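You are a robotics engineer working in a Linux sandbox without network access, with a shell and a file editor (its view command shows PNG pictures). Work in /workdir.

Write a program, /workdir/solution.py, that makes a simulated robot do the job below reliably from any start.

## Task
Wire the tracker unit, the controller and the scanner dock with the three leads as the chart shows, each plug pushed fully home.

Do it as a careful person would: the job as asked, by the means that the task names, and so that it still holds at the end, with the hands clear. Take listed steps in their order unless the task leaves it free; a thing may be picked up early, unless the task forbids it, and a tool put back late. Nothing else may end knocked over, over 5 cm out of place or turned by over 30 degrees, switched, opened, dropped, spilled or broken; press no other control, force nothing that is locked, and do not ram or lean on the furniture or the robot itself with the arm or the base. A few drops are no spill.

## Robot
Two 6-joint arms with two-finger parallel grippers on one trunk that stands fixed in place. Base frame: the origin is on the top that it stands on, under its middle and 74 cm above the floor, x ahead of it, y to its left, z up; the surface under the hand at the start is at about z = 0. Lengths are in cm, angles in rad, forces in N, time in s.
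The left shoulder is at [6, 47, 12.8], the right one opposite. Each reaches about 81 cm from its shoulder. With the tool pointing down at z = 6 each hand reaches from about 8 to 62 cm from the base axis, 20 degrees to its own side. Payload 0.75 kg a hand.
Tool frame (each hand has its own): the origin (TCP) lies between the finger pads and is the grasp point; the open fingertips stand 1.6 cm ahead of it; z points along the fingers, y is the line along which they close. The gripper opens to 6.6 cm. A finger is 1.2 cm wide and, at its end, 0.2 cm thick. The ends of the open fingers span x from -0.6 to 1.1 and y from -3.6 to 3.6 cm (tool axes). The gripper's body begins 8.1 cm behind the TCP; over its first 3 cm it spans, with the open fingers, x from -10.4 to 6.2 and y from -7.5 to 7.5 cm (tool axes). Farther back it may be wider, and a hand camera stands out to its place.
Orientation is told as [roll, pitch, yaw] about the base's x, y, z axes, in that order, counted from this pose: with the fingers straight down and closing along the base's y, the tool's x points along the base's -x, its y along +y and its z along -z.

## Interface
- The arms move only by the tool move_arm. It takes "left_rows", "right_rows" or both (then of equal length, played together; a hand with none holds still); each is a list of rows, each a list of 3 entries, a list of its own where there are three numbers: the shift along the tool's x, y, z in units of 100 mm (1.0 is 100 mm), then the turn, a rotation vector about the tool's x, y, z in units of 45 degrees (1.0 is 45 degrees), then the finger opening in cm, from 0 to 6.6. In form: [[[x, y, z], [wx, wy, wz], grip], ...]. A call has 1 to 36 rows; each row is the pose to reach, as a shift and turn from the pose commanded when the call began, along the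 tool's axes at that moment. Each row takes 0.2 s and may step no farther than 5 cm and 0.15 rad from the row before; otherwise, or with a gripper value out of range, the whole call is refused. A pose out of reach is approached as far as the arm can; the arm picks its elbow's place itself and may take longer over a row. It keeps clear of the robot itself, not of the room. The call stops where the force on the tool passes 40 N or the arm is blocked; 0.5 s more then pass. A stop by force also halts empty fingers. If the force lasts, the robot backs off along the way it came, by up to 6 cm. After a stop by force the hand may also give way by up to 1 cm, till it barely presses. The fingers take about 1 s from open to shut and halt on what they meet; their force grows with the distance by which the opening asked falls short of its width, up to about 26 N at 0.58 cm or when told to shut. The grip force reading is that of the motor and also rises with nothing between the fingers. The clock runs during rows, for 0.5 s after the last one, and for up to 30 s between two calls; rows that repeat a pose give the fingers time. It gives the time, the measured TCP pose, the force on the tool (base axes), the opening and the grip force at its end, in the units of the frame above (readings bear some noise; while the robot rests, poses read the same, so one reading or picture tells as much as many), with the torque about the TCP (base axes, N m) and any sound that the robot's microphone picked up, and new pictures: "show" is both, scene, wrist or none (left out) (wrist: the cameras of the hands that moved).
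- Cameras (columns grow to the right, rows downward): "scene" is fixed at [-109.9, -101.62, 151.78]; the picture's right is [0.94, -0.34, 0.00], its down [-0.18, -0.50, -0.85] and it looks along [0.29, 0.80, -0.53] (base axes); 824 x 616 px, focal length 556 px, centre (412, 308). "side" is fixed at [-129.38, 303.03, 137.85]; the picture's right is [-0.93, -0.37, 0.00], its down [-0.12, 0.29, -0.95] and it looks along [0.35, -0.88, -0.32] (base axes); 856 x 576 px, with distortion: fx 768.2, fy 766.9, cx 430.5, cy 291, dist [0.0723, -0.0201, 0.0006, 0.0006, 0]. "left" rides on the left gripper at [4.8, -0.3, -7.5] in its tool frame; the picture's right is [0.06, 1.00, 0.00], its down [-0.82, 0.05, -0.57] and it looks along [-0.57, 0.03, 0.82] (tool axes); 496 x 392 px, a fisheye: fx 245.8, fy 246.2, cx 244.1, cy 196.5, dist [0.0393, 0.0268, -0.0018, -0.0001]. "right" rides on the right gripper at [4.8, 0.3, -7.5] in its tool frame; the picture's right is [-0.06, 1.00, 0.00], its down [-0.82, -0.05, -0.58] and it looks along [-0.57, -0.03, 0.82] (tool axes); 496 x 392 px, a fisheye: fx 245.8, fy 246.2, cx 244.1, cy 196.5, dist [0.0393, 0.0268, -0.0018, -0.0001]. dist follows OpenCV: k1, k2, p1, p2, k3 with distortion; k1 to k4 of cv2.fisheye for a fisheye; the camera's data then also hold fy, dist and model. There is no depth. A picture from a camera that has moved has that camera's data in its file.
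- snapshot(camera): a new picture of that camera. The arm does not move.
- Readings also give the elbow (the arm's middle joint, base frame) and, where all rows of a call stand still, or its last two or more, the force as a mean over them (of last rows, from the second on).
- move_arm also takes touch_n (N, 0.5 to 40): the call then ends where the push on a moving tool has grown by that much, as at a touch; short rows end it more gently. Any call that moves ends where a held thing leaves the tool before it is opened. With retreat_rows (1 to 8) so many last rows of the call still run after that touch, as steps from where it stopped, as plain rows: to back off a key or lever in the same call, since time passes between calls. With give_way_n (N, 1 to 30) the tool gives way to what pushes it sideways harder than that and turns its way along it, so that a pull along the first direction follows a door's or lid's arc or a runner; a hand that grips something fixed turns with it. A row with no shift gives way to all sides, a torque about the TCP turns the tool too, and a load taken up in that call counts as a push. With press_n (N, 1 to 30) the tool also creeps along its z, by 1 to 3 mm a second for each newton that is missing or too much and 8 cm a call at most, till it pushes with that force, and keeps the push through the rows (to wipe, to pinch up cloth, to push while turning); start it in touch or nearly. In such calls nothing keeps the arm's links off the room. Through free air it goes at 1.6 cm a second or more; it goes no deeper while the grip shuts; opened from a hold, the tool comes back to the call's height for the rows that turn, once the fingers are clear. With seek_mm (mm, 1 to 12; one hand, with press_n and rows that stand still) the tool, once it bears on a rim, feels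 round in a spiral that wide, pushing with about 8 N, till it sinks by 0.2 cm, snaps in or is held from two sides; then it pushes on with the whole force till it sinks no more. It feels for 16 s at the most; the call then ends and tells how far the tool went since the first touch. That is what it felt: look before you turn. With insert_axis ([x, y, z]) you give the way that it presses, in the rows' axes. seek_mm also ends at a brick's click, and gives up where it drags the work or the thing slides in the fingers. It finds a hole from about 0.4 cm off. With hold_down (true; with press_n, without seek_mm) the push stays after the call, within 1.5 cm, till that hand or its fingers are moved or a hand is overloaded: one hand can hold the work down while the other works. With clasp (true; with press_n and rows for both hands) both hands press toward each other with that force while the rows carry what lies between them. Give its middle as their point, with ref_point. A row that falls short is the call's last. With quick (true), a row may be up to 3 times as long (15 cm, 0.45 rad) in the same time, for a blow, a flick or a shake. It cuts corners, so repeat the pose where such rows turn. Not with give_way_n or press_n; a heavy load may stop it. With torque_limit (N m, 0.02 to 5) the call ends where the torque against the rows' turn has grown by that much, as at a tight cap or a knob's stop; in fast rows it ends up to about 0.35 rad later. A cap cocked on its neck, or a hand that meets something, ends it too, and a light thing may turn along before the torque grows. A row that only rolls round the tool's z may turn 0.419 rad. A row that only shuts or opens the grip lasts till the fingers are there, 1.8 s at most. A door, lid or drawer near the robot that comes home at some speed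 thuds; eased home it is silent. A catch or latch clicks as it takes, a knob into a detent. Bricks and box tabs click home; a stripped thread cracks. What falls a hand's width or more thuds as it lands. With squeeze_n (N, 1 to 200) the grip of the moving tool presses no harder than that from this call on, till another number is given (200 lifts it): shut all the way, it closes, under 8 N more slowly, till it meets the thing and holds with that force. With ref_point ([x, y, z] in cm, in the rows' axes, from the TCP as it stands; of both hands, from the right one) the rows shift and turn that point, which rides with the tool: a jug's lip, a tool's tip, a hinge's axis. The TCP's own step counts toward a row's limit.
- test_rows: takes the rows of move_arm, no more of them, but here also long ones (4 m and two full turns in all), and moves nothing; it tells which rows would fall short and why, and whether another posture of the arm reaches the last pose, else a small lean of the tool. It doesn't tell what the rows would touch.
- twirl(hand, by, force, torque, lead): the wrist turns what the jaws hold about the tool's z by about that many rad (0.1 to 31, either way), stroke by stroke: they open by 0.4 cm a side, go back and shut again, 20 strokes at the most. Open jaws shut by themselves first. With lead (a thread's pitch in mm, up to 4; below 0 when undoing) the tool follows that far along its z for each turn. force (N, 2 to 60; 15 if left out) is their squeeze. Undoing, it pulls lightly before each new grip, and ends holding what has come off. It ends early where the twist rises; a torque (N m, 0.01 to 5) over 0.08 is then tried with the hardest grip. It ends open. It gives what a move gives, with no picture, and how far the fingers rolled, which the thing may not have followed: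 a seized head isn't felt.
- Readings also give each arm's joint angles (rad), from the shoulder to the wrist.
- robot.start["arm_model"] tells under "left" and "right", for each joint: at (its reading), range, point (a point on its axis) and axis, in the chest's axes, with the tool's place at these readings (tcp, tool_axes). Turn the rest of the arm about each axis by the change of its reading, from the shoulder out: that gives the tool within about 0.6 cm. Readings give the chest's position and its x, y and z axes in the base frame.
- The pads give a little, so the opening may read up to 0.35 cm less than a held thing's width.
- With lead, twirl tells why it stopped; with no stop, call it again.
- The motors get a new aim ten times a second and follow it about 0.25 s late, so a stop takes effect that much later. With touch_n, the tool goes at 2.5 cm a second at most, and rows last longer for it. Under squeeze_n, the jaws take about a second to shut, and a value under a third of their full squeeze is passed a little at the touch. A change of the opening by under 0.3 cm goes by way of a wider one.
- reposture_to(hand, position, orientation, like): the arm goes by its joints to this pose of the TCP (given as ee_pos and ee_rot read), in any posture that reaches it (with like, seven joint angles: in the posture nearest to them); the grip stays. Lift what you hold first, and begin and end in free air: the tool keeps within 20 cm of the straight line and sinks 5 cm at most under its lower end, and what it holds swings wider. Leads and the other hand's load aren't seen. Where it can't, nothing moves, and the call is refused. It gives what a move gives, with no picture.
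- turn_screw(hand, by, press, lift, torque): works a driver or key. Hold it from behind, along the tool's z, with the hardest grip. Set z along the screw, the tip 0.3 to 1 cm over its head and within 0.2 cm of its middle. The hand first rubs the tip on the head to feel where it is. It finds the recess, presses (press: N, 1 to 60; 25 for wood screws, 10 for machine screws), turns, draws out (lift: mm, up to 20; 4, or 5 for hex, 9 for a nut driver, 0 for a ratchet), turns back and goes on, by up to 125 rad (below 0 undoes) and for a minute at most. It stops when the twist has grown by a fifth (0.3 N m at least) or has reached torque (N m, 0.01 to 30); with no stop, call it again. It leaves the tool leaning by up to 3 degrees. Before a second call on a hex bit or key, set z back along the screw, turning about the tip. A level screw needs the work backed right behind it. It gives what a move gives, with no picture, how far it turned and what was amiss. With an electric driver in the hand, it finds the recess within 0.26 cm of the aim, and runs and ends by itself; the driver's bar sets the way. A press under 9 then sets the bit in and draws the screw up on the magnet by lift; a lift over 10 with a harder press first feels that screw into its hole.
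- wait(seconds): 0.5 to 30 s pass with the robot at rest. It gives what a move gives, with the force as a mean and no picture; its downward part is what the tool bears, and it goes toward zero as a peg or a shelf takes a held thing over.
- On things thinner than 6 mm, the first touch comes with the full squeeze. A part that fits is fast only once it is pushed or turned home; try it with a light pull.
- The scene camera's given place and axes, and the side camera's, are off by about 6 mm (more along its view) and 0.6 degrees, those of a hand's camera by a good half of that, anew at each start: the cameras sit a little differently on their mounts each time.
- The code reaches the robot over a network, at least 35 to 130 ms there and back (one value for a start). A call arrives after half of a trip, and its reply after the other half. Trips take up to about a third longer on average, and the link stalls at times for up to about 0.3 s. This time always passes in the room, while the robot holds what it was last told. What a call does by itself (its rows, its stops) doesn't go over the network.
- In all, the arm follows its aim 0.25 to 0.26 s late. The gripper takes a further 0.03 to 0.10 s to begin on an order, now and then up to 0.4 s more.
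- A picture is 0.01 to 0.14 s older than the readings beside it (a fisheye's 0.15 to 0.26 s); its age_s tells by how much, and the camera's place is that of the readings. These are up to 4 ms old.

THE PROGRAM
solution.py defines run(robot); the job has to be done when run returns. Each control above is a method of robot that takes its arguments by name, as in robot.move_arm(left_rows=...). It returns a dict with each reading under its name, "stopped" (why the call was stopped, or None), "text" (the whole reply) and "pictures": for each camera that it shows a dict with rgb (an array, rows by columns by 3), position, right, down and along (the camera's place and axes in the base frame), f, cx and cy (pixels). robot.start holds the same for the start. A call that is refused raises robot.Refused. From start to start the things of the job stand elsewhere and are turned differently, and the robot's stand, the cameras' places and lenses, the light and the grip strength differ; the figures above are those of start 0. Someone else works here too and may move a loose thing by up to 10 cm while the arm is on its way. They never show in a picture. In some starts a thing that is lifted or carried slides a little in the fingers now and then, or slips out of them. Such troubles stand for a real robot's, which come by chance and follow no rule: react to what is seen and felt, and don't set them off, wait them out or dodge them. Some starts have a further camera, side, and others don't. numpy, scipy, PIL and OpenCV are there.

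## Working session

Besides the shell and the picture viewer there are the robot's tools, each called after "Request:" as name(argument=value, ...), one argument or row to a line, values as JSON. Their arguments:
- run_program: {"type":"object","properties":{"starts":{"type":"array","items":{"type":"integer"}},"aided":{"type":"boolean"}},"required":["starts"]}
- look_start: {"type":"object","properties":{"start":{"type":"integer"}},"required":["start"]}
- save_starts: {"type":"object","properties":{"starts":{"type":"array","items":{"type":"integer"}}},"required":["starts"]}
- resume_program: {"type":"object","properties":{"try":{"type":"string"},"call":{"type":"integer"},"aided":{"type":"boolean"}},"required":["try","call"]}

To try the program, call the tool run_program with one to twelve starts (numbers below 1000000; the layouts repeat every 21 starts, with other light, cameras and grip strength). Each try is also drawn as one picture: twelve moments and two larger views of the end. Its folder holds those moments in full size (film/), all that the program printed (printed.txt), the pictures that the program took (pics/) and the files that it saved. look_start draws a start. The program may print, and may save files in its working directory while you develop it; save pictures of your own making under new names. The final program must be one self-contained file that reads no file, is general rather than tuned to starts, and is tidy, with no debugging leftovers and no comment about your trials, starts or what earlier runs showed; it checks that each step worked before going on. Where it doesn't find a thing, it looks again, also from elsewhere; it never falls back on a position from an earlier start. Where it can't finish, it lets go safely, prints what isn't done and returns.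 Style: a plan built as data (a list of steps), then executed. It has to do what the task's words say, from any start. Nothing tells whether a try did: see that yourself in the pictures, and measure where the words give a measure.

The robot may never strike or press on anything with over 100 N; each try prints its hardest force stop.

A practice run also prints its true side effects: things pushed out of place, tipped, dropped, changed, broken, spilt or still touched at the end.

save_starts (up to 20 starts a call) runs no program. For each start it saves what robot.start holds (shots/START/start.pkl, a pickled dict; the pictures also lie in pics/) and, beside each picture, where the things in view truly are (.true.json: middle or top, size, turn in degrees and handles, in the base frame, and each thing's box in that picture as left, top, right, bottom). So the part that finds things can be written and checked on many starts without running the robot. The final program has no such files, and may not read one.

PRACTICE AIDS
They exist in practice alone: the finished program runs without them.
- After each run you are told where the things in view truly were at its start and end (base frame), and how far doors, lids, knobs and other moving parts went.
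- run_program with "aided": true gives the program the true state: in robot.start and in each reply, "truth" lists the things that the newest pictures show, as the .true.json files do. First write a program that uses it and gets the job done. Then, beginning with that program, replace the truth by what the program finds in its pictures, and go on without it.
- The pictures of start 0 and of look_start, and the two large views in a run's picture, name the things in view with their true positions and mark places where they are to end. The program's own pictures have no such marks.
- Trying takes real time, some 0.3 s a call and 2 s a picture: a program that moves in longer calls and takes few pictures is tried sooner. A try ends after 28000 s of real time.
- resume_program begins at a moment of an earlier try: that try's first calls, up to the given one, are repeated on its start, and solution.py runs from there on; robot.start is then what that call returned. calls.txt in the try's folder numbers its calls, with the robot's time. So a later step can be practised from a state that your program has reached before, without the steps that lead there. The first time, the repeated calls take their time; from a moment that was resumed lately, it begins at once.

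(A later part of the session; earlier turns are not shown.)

```bash
cd /workdir && ls && ls runs && cat src/a_base.py
```

```text
ba.py
mont.py
pics
runs
shots
solution.py
src
start0
t1.py
t2.py
t3.py
t4.py
t5.py
t6.py
vis.py
002_start1
003_start1
003_start4
004_start1
005_start1
006_start1
007_start5
008_start5
import cv2
import numpy as np
from scipy.ndimage import map_coordinates
from scipy.spatial.transform import Rotation

# Lengths are in cm and angles in rad. Poses are 4 x 4 matrices. Units, sockets and plugs have
# their x along the way of insertion and their z up.

UNITS = {  # width, depth, spacing of the sockets, sockets from left to right with their kind
    "tracker unit": (16.0, 12.0, 7.5, (("SYNC", "jack"), ("DATA", "usb"))),
    "controller": (30.0, 15.0, 7.0, (("NETWORK", "usb"), ("CAMERA", "usb"),
                                     ("LAMP", "barrel"), ("SENSOR", "barrel"))),
    "scanner dock": (16.0, 12.0, 7.5, (("POWER", "barrel"), ("TRIGGER", "jack"))),
}
UNIT_HEIGHT = 10.0
SOCKET_HEIGHT = 4.8
BEZEL = 2.62
HOLES = {"jack": (0.353, 0.353), "barrel": (0.308, 0.308), "usb": (0.657, 0.458)}  # half sizes

# The outline of a shut finger in the tool's axes, as the hand camera sees it.
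TIP_REAR, TIP_FRONT = np.array([0.82, 0.04, 1.64]), np.array([-0.145, -0.02, 1.48])
ROOT_FRONT, ROOT_REAR = np.array([-2.86, 0.75, -5.99]), np.array([1.92, 2.58, -3.98])
FINGER_OUTLINE = np.array([
    ROOT_REAR, TIP_REAR, TIP_FRONT, ROOT_FRONT, [-2.4, 0.8, -9.0], [1.95, 2.45, -8.5],
    [1.95, 2.35, -7.15], [1.86, 2.45, -6.0], [2.27, 2.47, -5.75], [2.44, 2.42, -4.55],
    [2.42, 2.0, -4.35]])
WIDE_OPEN = 6.6
PLAY = np.array([0.0055, 0.009, 0.0075, 0.002, 0.0025, 0.0035])  # dead band of each joint
FINGERS_DOWN = np.diag([-1.0, 1.0, -1.0])


class Trouble(Exception):
    """A step has not worked."""


# ---------------------------------------------------------------------------------- geometry

def pose(position=(0, 0, 0), rotation=None):
    T = np.eye(4)
    T[:3, 3] = position
    if rotation is not None:
        T[:3, :3] = rotation
    return T


def euler(roll, pitch, yaw):
    return Rotation.from_euler("xyz", [roll, pitch, yaw]).as_matrix()


def tool_pose(position, roll=0.0, pitch=0.0, yaw=0.0):
    return pose(position, euler(roll, pitch, yaw) @ FINGERS_DOWN)


def flat_pose(x, y, yaw, z=0.0):
    return pose((x, y, z), euler(0, 0, yaw))


def inverse(T):
    return pose(-T[:3, :3].T @ T[:3, 3], T[:3, :3].T)


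def place(T, points):
    return np.asarray(points, float) @ T[:3, :3].T + T[:3, 3]


def nudged(T, twist):
    """T shifted by twist[:3] and turned about its own origin by twist[3:], in the outer axes."""
    twist = np.asarray(twist, float)
    return pose(T[:3, 3] + twist[:3], cv2.Rodrigues(twist[3:])[0] @ T[:3, :3])


def shifted(T, shift):
    return pose(T[:3, 3] + shift, T[:3, :3])


def twist_between(A, B):
    turn = Rotation.from_matrix(B[:3, :3] @ A[:3, :3].T).as_rotvec()
    return np.r_[B[:3, 3] - A[:3, 3], turn]


def heading(T):
    return np.arctan2(T[1, 0], T[0, 0])


def wrapped(angle):
    return (angle + np.pi) % (2 * np.pi) - np.pi


def unit_vectors(v):
    return v / (np.linalg.norm(v, axis=-1, keepdims=True) + 1e-12)


def robust_fit(residuals, x, prior, scale, rounds=3):
    """Gauss-Newton with a Cauchy loss on residuals(x) and a plain square loss on prior(x)."""
    x = np.array(x, float)

    def stacked(v):
        return np.r_[residuals(v), prior(v)]

    for _ in range(rounds):
        r = stacked(x)
        J = np.stack([(stacked(x + step) - r) / 1e-5 for step in 1e-5 * np.eye(len(x))], 1)
        weight = 1 / np.sqrt(1 + (r / scale) ** 2)
        weight[len(r) - len(prior(x)):] = 1
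        x -= np.linalg.lstsq(J * weight[:, None], r * weight, rcond=None)[0]
    return x


# ---------------------------------------------------------------------------------- pictures

class View:
    """A fisheye picture of a hand camera, with the pose of the tool when it was taken."""

    def __init__(self, picture, read, gap):
        self.rgb = np.ascontiguousarray(picture["rgb"])
        self.smooth = cv2.GaussianBlur(self.rgb.astype(np.float32), (0, 0), 0.5)
        self.focal = np.array([picture["f"], picture["fy"]], float)
        self.centre = np.array([picture["cx"], picture["cy"]], float)
        self.dist = np.array(picture["dist"], float)
        axes = np.array([picture["right"], picture["down"], picture["along"]], float).T
        camera = pose(picture["position"], Rotation.from_matrix(axes).as_matrix())
        self.mount = inverse(read) @ camera
        self.read, self.tool, self.gap = read, read, gap
        self.hidden = None

    @property
    def camera(self):
        return self.tool @ self.mount

    def _stretch(self, angle):
        a, k = np.minimum(angle ** 2, 2.5), self.dist
        return 1 + a * (k[0] + a * (k[1] + a * (k[2] + a * k[3])))

    def project(self, points, camera=None):
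        camera = self.camera if camera is None else camera
        q = (np.asarray(points, float) - camera[:3, 3]) @ camera[:3, :3]
        r = np.hypot(q[..., 0], q[..., 1]) + 1e-12
        angle = np.arctan2(r, q[..., 2])
        return q[..., :2] * (angle * self._stretch(angle) / r)[..., None] * self.focal + self.centre

    def rays(self, pixels):
        m = (np.asarray(pixels, float) - self.centre) / self.focal
        angle = r = np.linalg.norm(m, axis=-1) + 1e-12
        for _ in range(12):
            angle = r / self._stretch(angle)
        local = np.concatenate([m * (np.sin(angle) / r)[..., None], np.cos(angle)[..., None]], -1)
        return local @ self.camera[:3, :3].T

    def at_height(self, pixels, z):
        rays, origin = self.rays(pixels), self.camera[:3, 3]
        return origin + rays * ((z - origin[2]) / np.minimum(rays[..., 2], -0.02))[..., None]

    def mask_fingers(self):
        """Marks the pixels that show the fingers or lie outside the lens' circle."""
        mask = np.zeros(self.rgb.shape[:2], np.uint8)
        steps = np.linspace(0, 1, 8, endpoint=False)[:, None, None]
        outline = FINGER_OUTLINE + steps * (np.roll(FINGER_OUTLINE, -1, 0) - FINGER_OUTLINE)
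        outline = outline.transpose(1, 0, 2).reshape(-1, 3) + [0, self.gap / 2, 0]
        for side in (1, -1):
            pixels = self.project(outline * [1, side, 1], self.mount)
            cv2.fillPoly(mask, [np.round(pixels).astype(np.int32)], 1)
        rows, columns = np.indices(mask.shape)
        mask[np.hypot(columns - self.centre[0], rows - self.centre[1]) > 280] = 1
        self.hidden = cv2.dilate(mask, np.ones((7, 7), np.uint8)) > 0

    def shows(self, pixels, hidden=None):
        hidden = self.hidden if hidden is None else hidden
        limit = np.array(hidden.shape[::-1]) - 1
        spot = np.clip(np.round(pixels), 0, limit).astype(int)
        inside = np.all((pixels > 3) & (pixels < limit - 3), -1)
        return inside & ~hidden[spot[..., 1], spot[..., 0]]


def sample(image, pixels):
    return map_coordinates(image, [pixels[..., 1], pixels[..., 0]], order=1, mode="nearest")


def trace_edges(image, pixels, normals, reach):
    """The places near the pixels where the image falls fastest along the normals, and how fast."""
    offsets = np.arange(-reach - 1, reach + 1.01, 0.5)
    line = pixels[:, None] + normals[:, None] * offsets[:, None]
    sideways = (normals[:, ::-1] * [1, -1])[:, None]
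    profile = sum(sample(image, line + k * sideways) for k in (-1, 0, 1)) / 3
    fall, offsets = profile[:, :-2] - profile[:, 2:], offsets[1:-1]
    best = np.clip(np.argmax(fall * np.exp(-0.5 * (offsets / reach) ** 2), 1), 1, len(offsets) - 2)
    before, peak, after = (fall[np.arange(len(best)), best + k] for k in (-1, 0, 1))
    fine = np.clip(0.5 * (before - after) / np.minimum(before - 2 * peak + after, -1e-6), -1, 1)
    return pixels + normals * (offsets[best] + 0.5 * fine)[:, None], peak


def image_normals(view, points, tangents, outward, camera=None):
    """The pixels of points on edges, and the edges' normals in the picture, turned outward."""
    pixels = view.project(points, camera)
    along = unit_vectors(view.project(points + 0.01 * tangents, camera) - pixels)
    normals = along[:, ::-1] * [1, -1]
    away = view.project(points + 0.01 * outward, camera) - pixels
    return pixels, normals * np.where(np.sum(normals * away, 1) < 0, -1, 1)[:, None]


def calibrate_mount(views):
    """The camera's true pose on its hand, from the outline of the fingers."""
    parts = ((ROOT_REAR, TIP_REAR, np.linspace(0.3, 0.96, 14), (0, 1, 0)),
             (TIP_REAR, TIP_FRONT, (0.25, 0.5, 0.75), (0, -1, 0)),
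             (TIP_FRONT, ROOT_FRONT, np.linspace(0.03, 0.75, 14), (0, -1, 0)))
    edge = np.array([(a + (b - a) * t, b - a, out) for a, b, ts, out in parts for t in ts])
    edge[:, 0, 1] += views[0].gap / 2
    points, tangents, outward = np.r_[edge, edge * [1, -1, 1]].transpose(1, 0, 2)
    view, x = views[0], np.zeros(6)
    darkness = -np.mean([v.smooth.max(2) for v in views], 0)
    for reach in (16, 10, 6, 3, 2):
        pixels, normals = image_normals(view, points, tangents, outward, nudged(view.mount, x))
        found, strength = trace_edges(darkness, pixels, normals, reach)

        def residuals(v):
            off = view.project(points, nudged(view.mount, v)) - found
            return np.sum(off * normals, 1)[strength > 4] / 0.3

        x = robust_fit(residuals, x, lambda v: v / [0.3, 0.3, 0.5, 0.004, 0.004, 0.004], reach / 2)
    return nudged(view.mount, x)


# ------------------------------------------------------------------------------------- units

def socket_offsets(unit):
    _, _, spacing, sockets = UNITS[unit]
    return spacing * ((len(sockets) - 1) / 2 - np.arange(len(sockets)))


def face_edges(unit):
    """Points on the edges of a unit's face: y, z, the way to the darker side, and a weight."""
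    width, _, _, sockets = UNITS[unit]
    rows = [(y, 0.08, 0, 1, 0.5) for y in np.linspace(-0.46, 0.46, int(1.5 * width)) * width]

    def rectangle(y, a, b, steps, way):
        for t in steps:
            for s in (1, -1):
                rows.append((y + s * a, SOCKET_HEIGHT + t * b, s * way, 0, 1))
                rows.append((y + t * a, SOCKET_HEIGHT + s * b, 0, s * way, 1))

    for y, (_, kind) in zip(socket_offsets(unit), sockets):
        rectangle(y, BEZEL / 2, BEZEL / 2, np.linspace(-0.8, 0.8, 7), 1)
        a, b = HOLES[kind]
        if kind == "usb":
            rectangle(y, a, b, (-0.5, 0, 0.5), -1)
        else:
            rows += [(y + a * np.cos(t), SOCKET_HEIGHT + b * np.sin(t), -np.cos(t), -np.sin(t), 1)
                     for t in np.arange(8) * np.pi / 4]
    return np.array(rows, float)


FACE_EDGES = {unit: face_edges(unit) for unit in UNITS}


def find_bezels(view):
    """The light squares with a dark hole: (pixel, size in px, whether the hole is round)."""
    gray = view.smooth.min(2)
    groups = []
    for level in range(30, 240, 7):
        contours, tree = cv2.findContours((gray > level).astype(np.uint8), cv2.RETR_CCOMP,
                                          cv2.CHAIN_APPROX_NONE)
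        for i, contour in enumerate(contours):
            area = cv2.contourArea(contour)
            if tree[0, i, 3] >= 0 or tree[0, i, 2] < 0 or not 80 < area < 9000:
                continue
            hole = max((contours[j] for j in np.flatnonzero(tree[0, :, 3] == i)), key=cv2.contourArea)
            share = cv2.contourArea(hole) / area
            hull = cv2.convexHull(contour)
            quad = cv2.approxPolyDP(hull, 0.05 * cv2.arcLength(hull, True), True)
            middle = hole[:, 0].mean(0)
            if (0.02 < share < 0.4 and area > 0.92 * cv2.contourArea(hull) and len(quad) == 4
                    and cv2.contourArea(quad) > 0.82 * area
                    and np.linalg.norm(middle - quad[:, 0].mean(0)) < 0.12 * np.sqrt(area)):
                group = next((g for g in groups if np.linalg.norm(g[0][0] - middle) < 4), None)
                if group is None:
                    groups.append(group := [])
                group.append((middle, np.sqrt(area), share < 0.185))
    return [group[len(group) // 2] for group in groups if len(group) > 1]


class Bench:
    """Where the three units stand, and where a hand truly is among them."""

    def __init__(self):
        self.units = {}

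    def socket(self, name):
        for unit, (_, _, _, sockets) in UNITS.items():
            for y, (label, _) in zip(socket_offsets(unit), sockets):
                if label == name:
                    return self.units[unit] @ pose((0, y, SOCKET_HEIGHT))

    def _guess_unit(self, unit, marks):
        """The pose of a unit that puts its sockets on the most bezels of the right look."""
        offsets = socket_offsets(unit)
        rounds = np.array([kind != "usb" for _, kind in UNITS[unit][3]])
        spots, is_round = np.array([m[0] for m in marks]), np.array([m[1] for m in marks])
        best = (0, None)
        for spot in spots:
            for y in offsets:
                for yaw in np.linspace(-0.4, 0.4, 17):
                    T = flat_pose(*spot[:2], yaw) @ pose((0, -y, 0))
                    sockets = place(T, [(0, o, SOCKET_HEIGHT) for o in offsets])
                    near = np.exp(-0.5 * (np.linalg.norm(sockets[:, None] - spots, axis=2) / 1.5) ** 2)
                    votes = np.sum(near * np.where(rounds[:, None] == is_round, 1, 0.4), 1)
                    score = np.sum(np.log1p(3 * votes)) - 3 * yaw ** 2
                    if score > best[0] and np.sum(near.max(1) > 0.4) >= max(2, len(offsets) - 1):
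                        best = (score, T)
        return best[1]

    def survey(self, views_by_hand):
        """Finds the units, and the true tool pose of each view, from all the views together."""
        views = [v for group in views_by_hand for v in group]
        bezels = [(i, b) for i, view in enumerate(views) for b in find_bezels(view)]
        marks = {unit: [] for unit in UNITS}
        for i, (pixel, size, is_round) in bezels:
            view = views[i]
            spot = view.at_height(pixel, SOCKET_HEIGHT)
            below = view.project(spot + [[0, y, z] for y in (-1, 0, 1) for z in (-2.2, -2.8)])
            red, green, _ = (np.median(sample(view.smooth[..., c], below)) for c in range(3))
            light = np.median(sample(view.smooth[..., 1], view.project(
                spot + [[0, y, z] for y in (-0.95, 0.95) for z in (-0.5, 0, 0.5)])))
            if green < 0.8 * light and spot[0] < 45:
                unit = ("tracker unit" if red > 1.8 * green + 10 else
                        "controller" if green > 0.33 * light else "scanner dock")
                marks[unit].append((spot, is_round, i, pixel))
        guesses = {unit: self._guess_unit(unit, marks[unit]) if marks[unit] else None for unit in UNITS}
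        missing = [unit for unit in UNITS if guesses[unit] is None]
        if missing:
            raise Trouble("not found: " + ", ".join(missing))

        def unpack(x):
            self.units = {unit: flat_pose(*x[3 * k:3 * k + 3]) for k, unit in enumerate(UNITS)}
            for view, error in zip(views, x[9:].reshape(-1, 6)):
                view.tool = nudged(view.read, error)

        def prior(x):
            errors, rows, first = x[9:].reshape(-1, 6), [], 0
            for group in views_by_hand:
                own = errors[first:first + len(group)]
                rows += [own / ([0.8] * 3 + [0.1] * 3), np.diff(own, axis=0) / ([0.3] * 3 + [0.015] * 3)]
                first += len(group)
            return np.concatenate(rows).ravel()

        x = np.r_[[v for T in guesses.values() for v in (*T[:2, 3], heading(T))], np.zeros(6 * len(views))]
        for limit, scale in ((3.3, 8), (2.5, 3), (1.5, 1)):
            unpack(x)
            pairs = []
            for unit in UNITS:
                for _, _, i, pixel in marks[unit]:
                    spot = place(inverse(self.units[unit]), views[i].at_height(pixel, SOCKET_HEIGHT))
                    y = min(socket_offsets(unit), key=lambda o: abs(o - spot[1]))
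                    if abs(y - spot[1]) < limit and abs(spot[0]) < 1.5 * limit:
                        pairs.append((unit, (0, y, SOCKET_HEIGHT), views[i], pixel))

            def misses(v):
                unpack(v)
                return np.ravel([w.project(place(self.units[u], p)) - px for u, p, w, px in pairs])

            x = robust_fit(misses, x, prior, scale)
        for reach in (4, 3, 2):
            unpack(x)
            edges = [self._match_edges(view, reach) for view in views]

            def misfits(v):
                unpack(v)
                return np.concatenate([self._misfit(w, e) for w, e in zip(views, edges)])

            x = robust_fit(misfits, x, prior, reach / 2)
        unpack(x)
        for k, unit in enumerate(UNITS):
            good = sum(np.sum((np.abs(self._misfit(w, e)) < 2) & (e[0] == k)) for w, e in zip(views, edges))
            if good < 0.9 * len(FACE_EDGES[unit]):
                raise Trouble(f"the {unit} is not seen clearly")

    def _face_points(self):
        return np.concatenate([place(self.units[unit], np.insert(FACE_EDGES[unit][:, :2], 0, 0, 1))
                               for unit in UNITS])

    def _visible_edges(self, view, hidden=None):
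        table = np.concatenate(list(FACE_EDGES.values()))
        owner = np.concatenate([[k] * len(FACE_EDGES[unit]) for k, unit in enumerate(UNITS)])
        turn = np.array([self.units[unit][:3, :3] for unit in UNITS])[owner]
        darker = np.einsum("nij,nj->ni", turn[:, :, 1:], table[:, 2:4])
        points = self._face_points()
        pixels, normals = image_normals(view, points, np.cross(darker, turn[:, :, 0]), darker)
        sight = points - view.camera[:3, 3]
        distance = np.linalg.norm(sight, axis=1)
        facing = np.sum(sight * turn[:, :, 0], 1) / distance
        keep = np.flatnonzero(view.shows(pixels, hidden) & (facing > 0.3) & (distance < 90 * facing))
        return owner[keep], keep, pixels[keep], normals[keep], table[keep, 4]

    def _match_edges(self, view, reach, hidden=None):
        owner, index, pixels, normals, weight = self._visible_edges(view, hidden)
        found, strength = trace_edges(view.smooth.min(2), pixels, normals, reach)
        return [column[strength > 5] for column in (owner, index, found, normals, weight)]

    def _misfit(self, view, edges):
        _, index, found, normals, weight = edges
        return np.sum((view.project(self._face_points()[index]) - found) * normals, 1) * weight / 0.25

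    def locate(self, view, spread, hidden=None):
        """Corrects view.tool by the units in the picture; returns how many edge points agree."""
        guess, x = view.tool, np.zeros(6)
        _, _, pixels, normals, weight = self._visible_edges(view, hidden)
        if len(pixels) < 15:
            return 0
        gray = view.smooth.min(2)
        shifts = np.stack(np.meshgrid(*[np.arange(-14, 15.0)] * 2), -1).reshape(-1, 1, 2)
        fall = sample(gray, pixels + shifts - 1.5 * normals) - sample(gray, pixels + shifts + 1.5 * normals)
        score = np.clip(fall, -25, 25) @ weight * np.exp(-np.sum(shifts[:, 0] ** 2, 1) / 1500)
        goal, points = pixels + shifts[np.argmax(score)], self._face_points()[self._visible_edges(view, hidden)[1]]

        def misses(v):
            view.tool = nudged(guess, v)
            return np.ravel(view.project(points) - goal) / 5

        x = robust_fit(misses, x, lambda v: v / spread, 10)
        for reach in (5, 3, 2, 2):
            view.tool = nudged(guess, x)
            edges = self._match_edges(view, reach, hidden)

            def misfits(v):
                view.tool = nudged(guess, v)
                return self._misfit(view, edges)

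            x = robust_fit(misfits, x, lambda v: v / spread, reach / 2)
        good = int(np.sum(np.abs(misfits(x)) < 2.5))
        if good < max(15, 0.4 * len(pixels)) or np.abs(x / spread).max() > 5:
            view.tool = guess
            return 0
        return good
```

```bash
cd /workdir && cat src/c_hand.py src/dbg.py src/exp1.py; ls runs/008_start5 runs/008_start5/pics; cat runs/008_start5/calls.txt | head -100
```

```text
# ------------------------------------------------------------------------------------- hands

class Hand:
    """One arm. Poses given to it are true poses: it allows for the error of its readings and
    for the dead band of its joints."""

    def __init__(self, robot, name, bench):
        self.robot, self.name, self.bench = robot, name, bench
        self.side = 1 if name == "left" else -1
        self.model = robot.start["arm_model"][name]
        self.chest = np.array(robot.start["chest position"], float)
        self.mount = None
        self.errors = []  # (pose as read, twist from there to the true pose)
        self._take(robot.start)
        self.commanded, self.grip = self.read, WIDE_OPEN
        self.sag = np.zeros(6)  # the middle of each joint's dead band
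        self.heard = ""

    def _take(self, reply):
        self.reply = reply
        self.read = tool_pose(reply[self.name + "_ee_pos"], *reply[self.name + "_ee_rot"])
        self.joints = np.delete(reply[self.name + "_joint angles"], 2)
        self.gap = reply[self.name + "_finger_gap"]
        self.force = np.array(reply[self.name + "_ft_force"], float)

    def kinematics(self, joints):
        """The tool's pose and the Jacobian at these joint angles."""
        model, T, axes, points = self.model, pose(self.chest), [], []
        for j, angle in zip((0, 1, 3, 4, 5, 6), joints):
            axis, point = unit_vectors(np.array(model["axis"][j])), np.array(model["point"][j])
            axes.append(T[:3, :3] @ axis)
            points.append(place(T, point))
            turn = cv2.Rodrigues(axis * (angle - model["at"][j]))[0]
            T = T @ pose(point - turn @ point, turn)
        T = T @ pose(model["tcp"], Rotation.from_matrix(np.transpose(model["tool_axes"])).as_matrix())
        return T, np.r_[np.cross(axes, T[:3, 3] - np.array(points)).T, np.transpose(axes)]

    def joints_for(self, T, joints):
        for _ in range(4):
            now, J = self.kinematics(joints)
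            joints = joints + np.clip(np.linalg.lstsq(J, twist_between(now, T), rcond=1e-4)[0], -0.3, 0.3)
        return joints

    def error_at(self, T):
        if not self.errors:
            return np.zeros(6)
        apart = [np.linalg.norm(twist_between(read, T) * [1, 1, 1, 20, 20, 20]) for read, _ in self.errors]
        weight = 0.7 ** np.arange(len(apart))[::-1].clip(0, 6) / (np.array(apart) + 1.5) ** 4
        return np.average([error for _, error in self.errors], 0, weight)

    @property
    def tool(self):
        return nudged(self.read, self.error_at(self.read))

    def _rows(self, poses, grip):
        back = self.commanded[:3, :3].T
        twists = [twist_between(self.commanded, T) for T in poses]
        return [[(back @ t[:3] / 10).tolist(), (back @ t[3:] / (np.pi / 4)).tolist(), float(grip)]
                for t in twists]

    def play(self, poses, grip=None, **options):
        """Runs commanded poses, one to a row. Returns why the arm stopped early, or None."""
        self.grip = self.grip if grip is None else grip
        reply = self.robot.move_arm(**{self.name + "_rows": self._rows(poses, self.grip)}, **options)
        self._take(reply)
        self.commanded = poses[-1]
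        stopped = reply["stopped"] or ("out of reach" if "out of reach" in reply["text"] else None)
        if stopped or "press_n" in options:
            self.commanded, self.sag = self.read, np.zeros(6)
        return stopped

    def lead(self):
        """How far each joint's command lies ahead of the joint."""
        J = self.kinematics(self.joints)[1]
        return np.linalg.lstsq(J, twist_between(self.read, self.commanded), rcond=1e-4)[0]

    def route(self, goals, speed):
        """Poses, as they would read, along straight lines through the true poses given."""
        poses = [self.read]
        for goal in goals:
            start, goal = poses[-1], nudged(goal, -self.error_at(goal))
            twist = twist_between(start, goal)
            count = int(max(np.linalg.norm(twist[:3]) / speed, np.linalg.norm(twist[3:]) / 0.1)) + 1
            poses += [nudged(start, twist * k / count) for k in range(1, count + 1)]
        return poses[1:]

    def move(self, *goals, grip=None, speed=2.5, **options):
        poses, joints, commands = self.route(goals, speed), self.joints, []
        lean = np.clip((self.lead() - self.sag) / PLAY, -1, 1)
        for T in poses:
            before, joints = joints, self.joints_for(T, joints)
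            step = joints - before
            lean = np.where(np.abs(step) > 0.0008, np.sign(step), lean)
            commands.append(nudged(T, self.kinematics(joints)[1] @ (self.sag + lean * PLAY)))
        commands += commands[-1:] * 2
        start = self.joints
        while commands:
            part, commands = commands[:36], commands[36:]
            stopped = self.play(part, grip, **options)
            if stopped:
                raise Trouble(f"the {self.name} hand was stopped: {stopped}")
        lead = self.lead()
        moved = (np.abs(self.joints - start) > 0.003) & (np.abs(step) > 0.0008)
        self.sag = np.where(moved, lead - lean * PLAY, np.clip(self.sag, lead - PLAY, lead + PLAY))
        self.sag = np.clip(self.sag, -0.04, 0.04)

    def settle(self, goal, tolerance=0.1, tries=3, **options):
        """Moves to the goal and corrects until the readings agree with it."""
        for _ in range(tries):
            self.move(goal, **options)
            if np.linalg.norm(twist_between(self.tool, goal)[:3]) < tolerance:
                break

    def set_grip(self, grip):
        self.play([self.commanded] * 3, grip)

    def snap(self):
        reply = self.robot.snapshot(camera=self.name)
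        view = View(reply["pictures"][self.name], self.read, self.gap)
        if self.mount is not None:
            view.mount, view.tool = self.mount, self.tool
            view.mask_fingers()
        return view

    def learn(self, view):
        self.errors.append((view.read, twist_between(view.read, view.tool)))



import pickle, time
np.set_printoptions(precision=2, suppress=True, linewidth=200)
class Logged:
    def __init__(s, robot):
        s.r=robot; s.start=robot.start; s.Refused=robot.Refused; s.log=[]
    def __getattr__(s, n):
        f=getattr(s.r,n)
        def g(**k):
            try: r=f(**k)
            except s.r.Refused as e:
                print('REFUSED',n,e); s.log.append((n,k,str(e))); raise
            s.log.append((n,k,r))
            if n=='move_arm':
                for l in r['text'].split('\n'):
                    if 'sound' in l or 'heard' in l or 'click' in l: print('   SOUND',l)
                if r['stopped']: print('   STOPPED',r['stopped'])
            return r
        return g
    def save(s): pickle.dump((s.start,s.log),open('log.pkl','wb'))
def show(T): return np.r_[T[:3,3],np.degrees(Rotation.from_matrix(T[:3,:3]).as_euler('xyz'))]
def showt(T): return np.r_[T[:3,3],np.degrees(Rotation.from_matrix(T[:3,:3]@FINGERS_DOWN).as_euler('xyz'))]
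def deg(t): return np.r_[t[:3],np.degrees(t[3:])]
def run(robot):
    robot=Logged(robot)
    try: exp(robot)
    finally: robot.save()
def exp(robot):
    bench=Bench(); H={n:Hand(robot,n,bench) for n in ('left','right')}
    H['right'].move(tool_pose((22,-35,25)))
    G=[]
    for h in H.values():
        vs=[]
        for y in (36,20,4):
            h.move(tool_pose((20,y*h.side,16),0,-0.5)); vs.append(h.snap())
        h.move(tool_pose((22,35*h.side,25)))
        h.mount=calibrate_mount(vs); print(show(h.mount))
        for v in vs: v.mount=h.mount; v.mask_fingers()
        G.append(vs)
    t=time.time(); bench.survey(G); print('survey',time.time()-t)
    for u,T in bench.units.items(): print(u,show(T))
    for h,vs in zip(H.values(),G):
        for v in vs: h.learn(v); print(deg(h.errors[-1][1]))
    def look(h):
        v=h.snap(); n=bench.locate(v,np.array([.3]*3+[.015]*3))
        if n: h.learn(v)
        print('look',len(robot.log),n,showt(v.tool),deg(h.errors[-1][1]),h.gap,h.force); return v
    def one(hn,name,near,sock,L):
        h=H[hn]; tr=[r for n,k,r in robot.log if n=='snapshot'][-1]['truth'] if one.again else robot.start['truth']
        t=min([t for t in tr if t['name']==name],key=lambda t:np.hypot(*(np.array(t['centre'][:2])-near)))
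        P=flat_pose(*t['centre'][:2],np.radians(t['yaw']+90),0.8)@pose((t['size'][2]/2-L,0,0))
        K=tool_pose((0,0,0),0,-0.3); K=shifted(K,np.array([-1.7,0,0.0])-place(K,(0.3,0,0.95)))
        g=P@K
        h.move(shifted(g,[0,0,12]),grip=6.6); h.move(shifted(g,[0,0,4]))
        h.settle(shifted(g,[0,0,2]),grip=4); look(h)
        h.settle(g,speed=1); print('goal',showt(g)); look(h)
        h.set_grip(0); look(h)
        h.move(shifted(g,[0,0,1]),speed=.4); look(h)
        h.move(shifted(g,[0,0,4]),speed=1); look(h)
        S=bench.socket(sock)
        for d in (2,0.6):
            g2=S@pose((-L-d,0,0))@K; h.settle(g2); print('goal',showt(g2)); look(h)
        for d in np.linspace(0,L+1.5,6):
            g3=S@pose((-L+d,0,0))@K; h.play([nudged(h.commanded,np.r_[S[:3,0]*(0.6 if d==0 else (L+1.5)/5)*k/3,0,0,0]) for k in (1,2,3,3,3)]); print('cmd',showt(g3),h.lead()*1000); look(h)
        h.play([nudged(h.commanded,np.r_[-S[:3,0]*1.0,0,0,0])]*3); look(h)
        h.set_grip(3.5); look(h); h.move(shifted(h.tool,[-1.5,0,5]),speed=1); look(h); h.move(shifted(h.tool,[0,0,8]))
    for a in (('left','blue plug',(23,35),'DATA',1.3),('right','yellow plug',(21,-21),'TRIGGER',3.0),('right','green plug',(18,-3),'SENSOR',1.0)):
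        for k in range(3):
            one.again=k>0
            try: print('=====',a); one(*a); break
            except Trouble as e:
                print(e); h=H[a[0]]; h.move(shifted(h.tool,[0,0,6]),grip=6.6); look(h)
runs/008_start5:
calls.txt
film
film.png
log.pkl
pics
printed.txt
solution.py

runs/008_start5/pics:
000_left.json
000_left.png
000_right.json
000_right.png
000_scene.json
000_scene.png
000_side.json
000_side.png
004_left.json
004_left.png
006_left.json
006_left.png
008_left.json
008_left.png
013_right.json
013_right.png
015_right.json
015_right.png
017_right.json
017_right.png
027_left.json
027_left.png
031_left.json
031_left.png
034_left.json
034_left.png
036_left.json
036_left.png
038_left.json
038_left.png
043_left.json
043_left.png
048_left.json
048_left.png
050_left.json
050_left.png
052_left.json
052_left.png
055_left.json
055_left.png
057_left.json
057_left.png
059_left.json
059_left.png
062_left.json
062_left.png
064_left.json
064_left.png
066_left.json
066_left.png
069_left.json
069_left.png
075_right.json
075_right.png
080_right.json
080_right.png
082_right.json
082_right.png
084_right.json
084_right.png
087_right.json
087_right.png
091_right.json
091_right.png
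096_right.json
096_right.png
098_right.json
098_right.png
101_right.json
101_right.png
103_right.json
103_right.png
105_right.json
105_right.png
108_right.json
108_right.png
110_right.json
110_right.png
112_right.json
112_right.png
114_right.json
114_right.png
117_right.json
117_right.png
125_right.json
125_right.png
129_right.json
129_right.png
131_right.json
131_right.png
133_right.json
133_right.png
135_right.json
135_right.png
140_right.json
140_right.png
144_right.json
144_right.png
147_right.json
147_right.png
149_right.json
149_right.png
151_right.json
151_right.png
153_right.json
153_right.png
155_right.json
155_right.png
158_right.json
158_right.png
160_right.json
160_right.png
162_right.json
162_right.png
164_right.json
164_right.png
1 3.8 s move_arm
2 6.8 s move_arm
3 6.9 s snapshot
4 9.3 s move_arm
5 9.4 s snapshot
6 11.8 s move_arm
7 12.0 s snapshot
8 15.7 s move_arm
9 17.8 s move_arm
10 17.8 s snapshot
11 20.3 s move_arm
12 20.3 s snapshot
13 22.8 s move_arm
14 22.9 s snapshot
15 26.5 s move_arm
16 31.1 s move_arm
17 32.9 s move_arm
18 34.1 s move_arm
19 35.3 s move_arm
20 36.5 s move_arm
21 36.6 s snapshot
22 38.1 s move_arm
23 39.3 s move_arm
24 40.5 s move_arm
25 40.6 s snapshot
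26 42.3 s move_arm
27 42.4 s snapshot
28 44.0 s move_arm
29 44.0 s snapshot
30 45.8 s move_arm
31 45.9 s snapshot
32 47.9 s move_arm
33 49.1 s move_arm
34 50.2 s move_arm
35 50.3 s snapshot
36 51.7 s move_arm
37 52.9 s move_arm
38 54.1 s move_arm
39 54.2 s snapshot
40 55.9 s move_arm
41 56.0 s snapshot
42 57.7 s move_arm
43 57.8 s snapshot
44 59.6 s move_arm
45 59.6 s snapshot
46 61.4 s move_arm
47 61.5 s snapshot
48 63.2 s move_arm
49 63.3 s snapshot
50 65.1 s move_arm
51 65.1 s snapshot
52 66.5 s move_arm
53 66.5 s snapshot
54 68.5 s move_arm
55 68.6 s snapshot
56 71.0 s move_arm
57 71.1 s snapshot
58 73.1 s move_arm
59 75.7 s move_arm
60 77.5 s move_arm
61 78.8 s move_arm
62 78.8 s snapshot
63 80.4 s move_arm
64 81.6 s move_arm
65 82.8 s move_arm
66 82.8 s snapshot
67 84.6 s move_arm
68 84.7 s snapshot
69 86.6 s move_arm
70 86.7 s snapshot
71 88.5 s move_arm
72 88.5 s snapshot
73 90.5 s move_arm
74 91.7 s move_arm
75 92.9 s move_arm
76 93.0 s snapshot
77 94.3 s move_arm
78 95.5 s move_arm
79 96.7 s move_arm
80 96.8 s snapshot
81 98.5 s move_arm
82 98.6 s snapshot
83 100.3 s move_arm
84 100.4 s snapshot
85 102.1 s move_arm
86 102.2 s snapshot
87 103.9 s move_arm
88 104.0 s snapshot
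89 105.7 s move_arm
90 105.8 s snapshot
91 107.6 s move_arm
92 107.6 s snapshot
93 109.0 s move_arm
94 109.0 s snapshot
95 110.6 s move_arm
96 110.6 s snapshot
97 113.0 s move_arm
98 113.1 s snapshot
99 115.1 s move_arm
100 118.6 s move_arm
```

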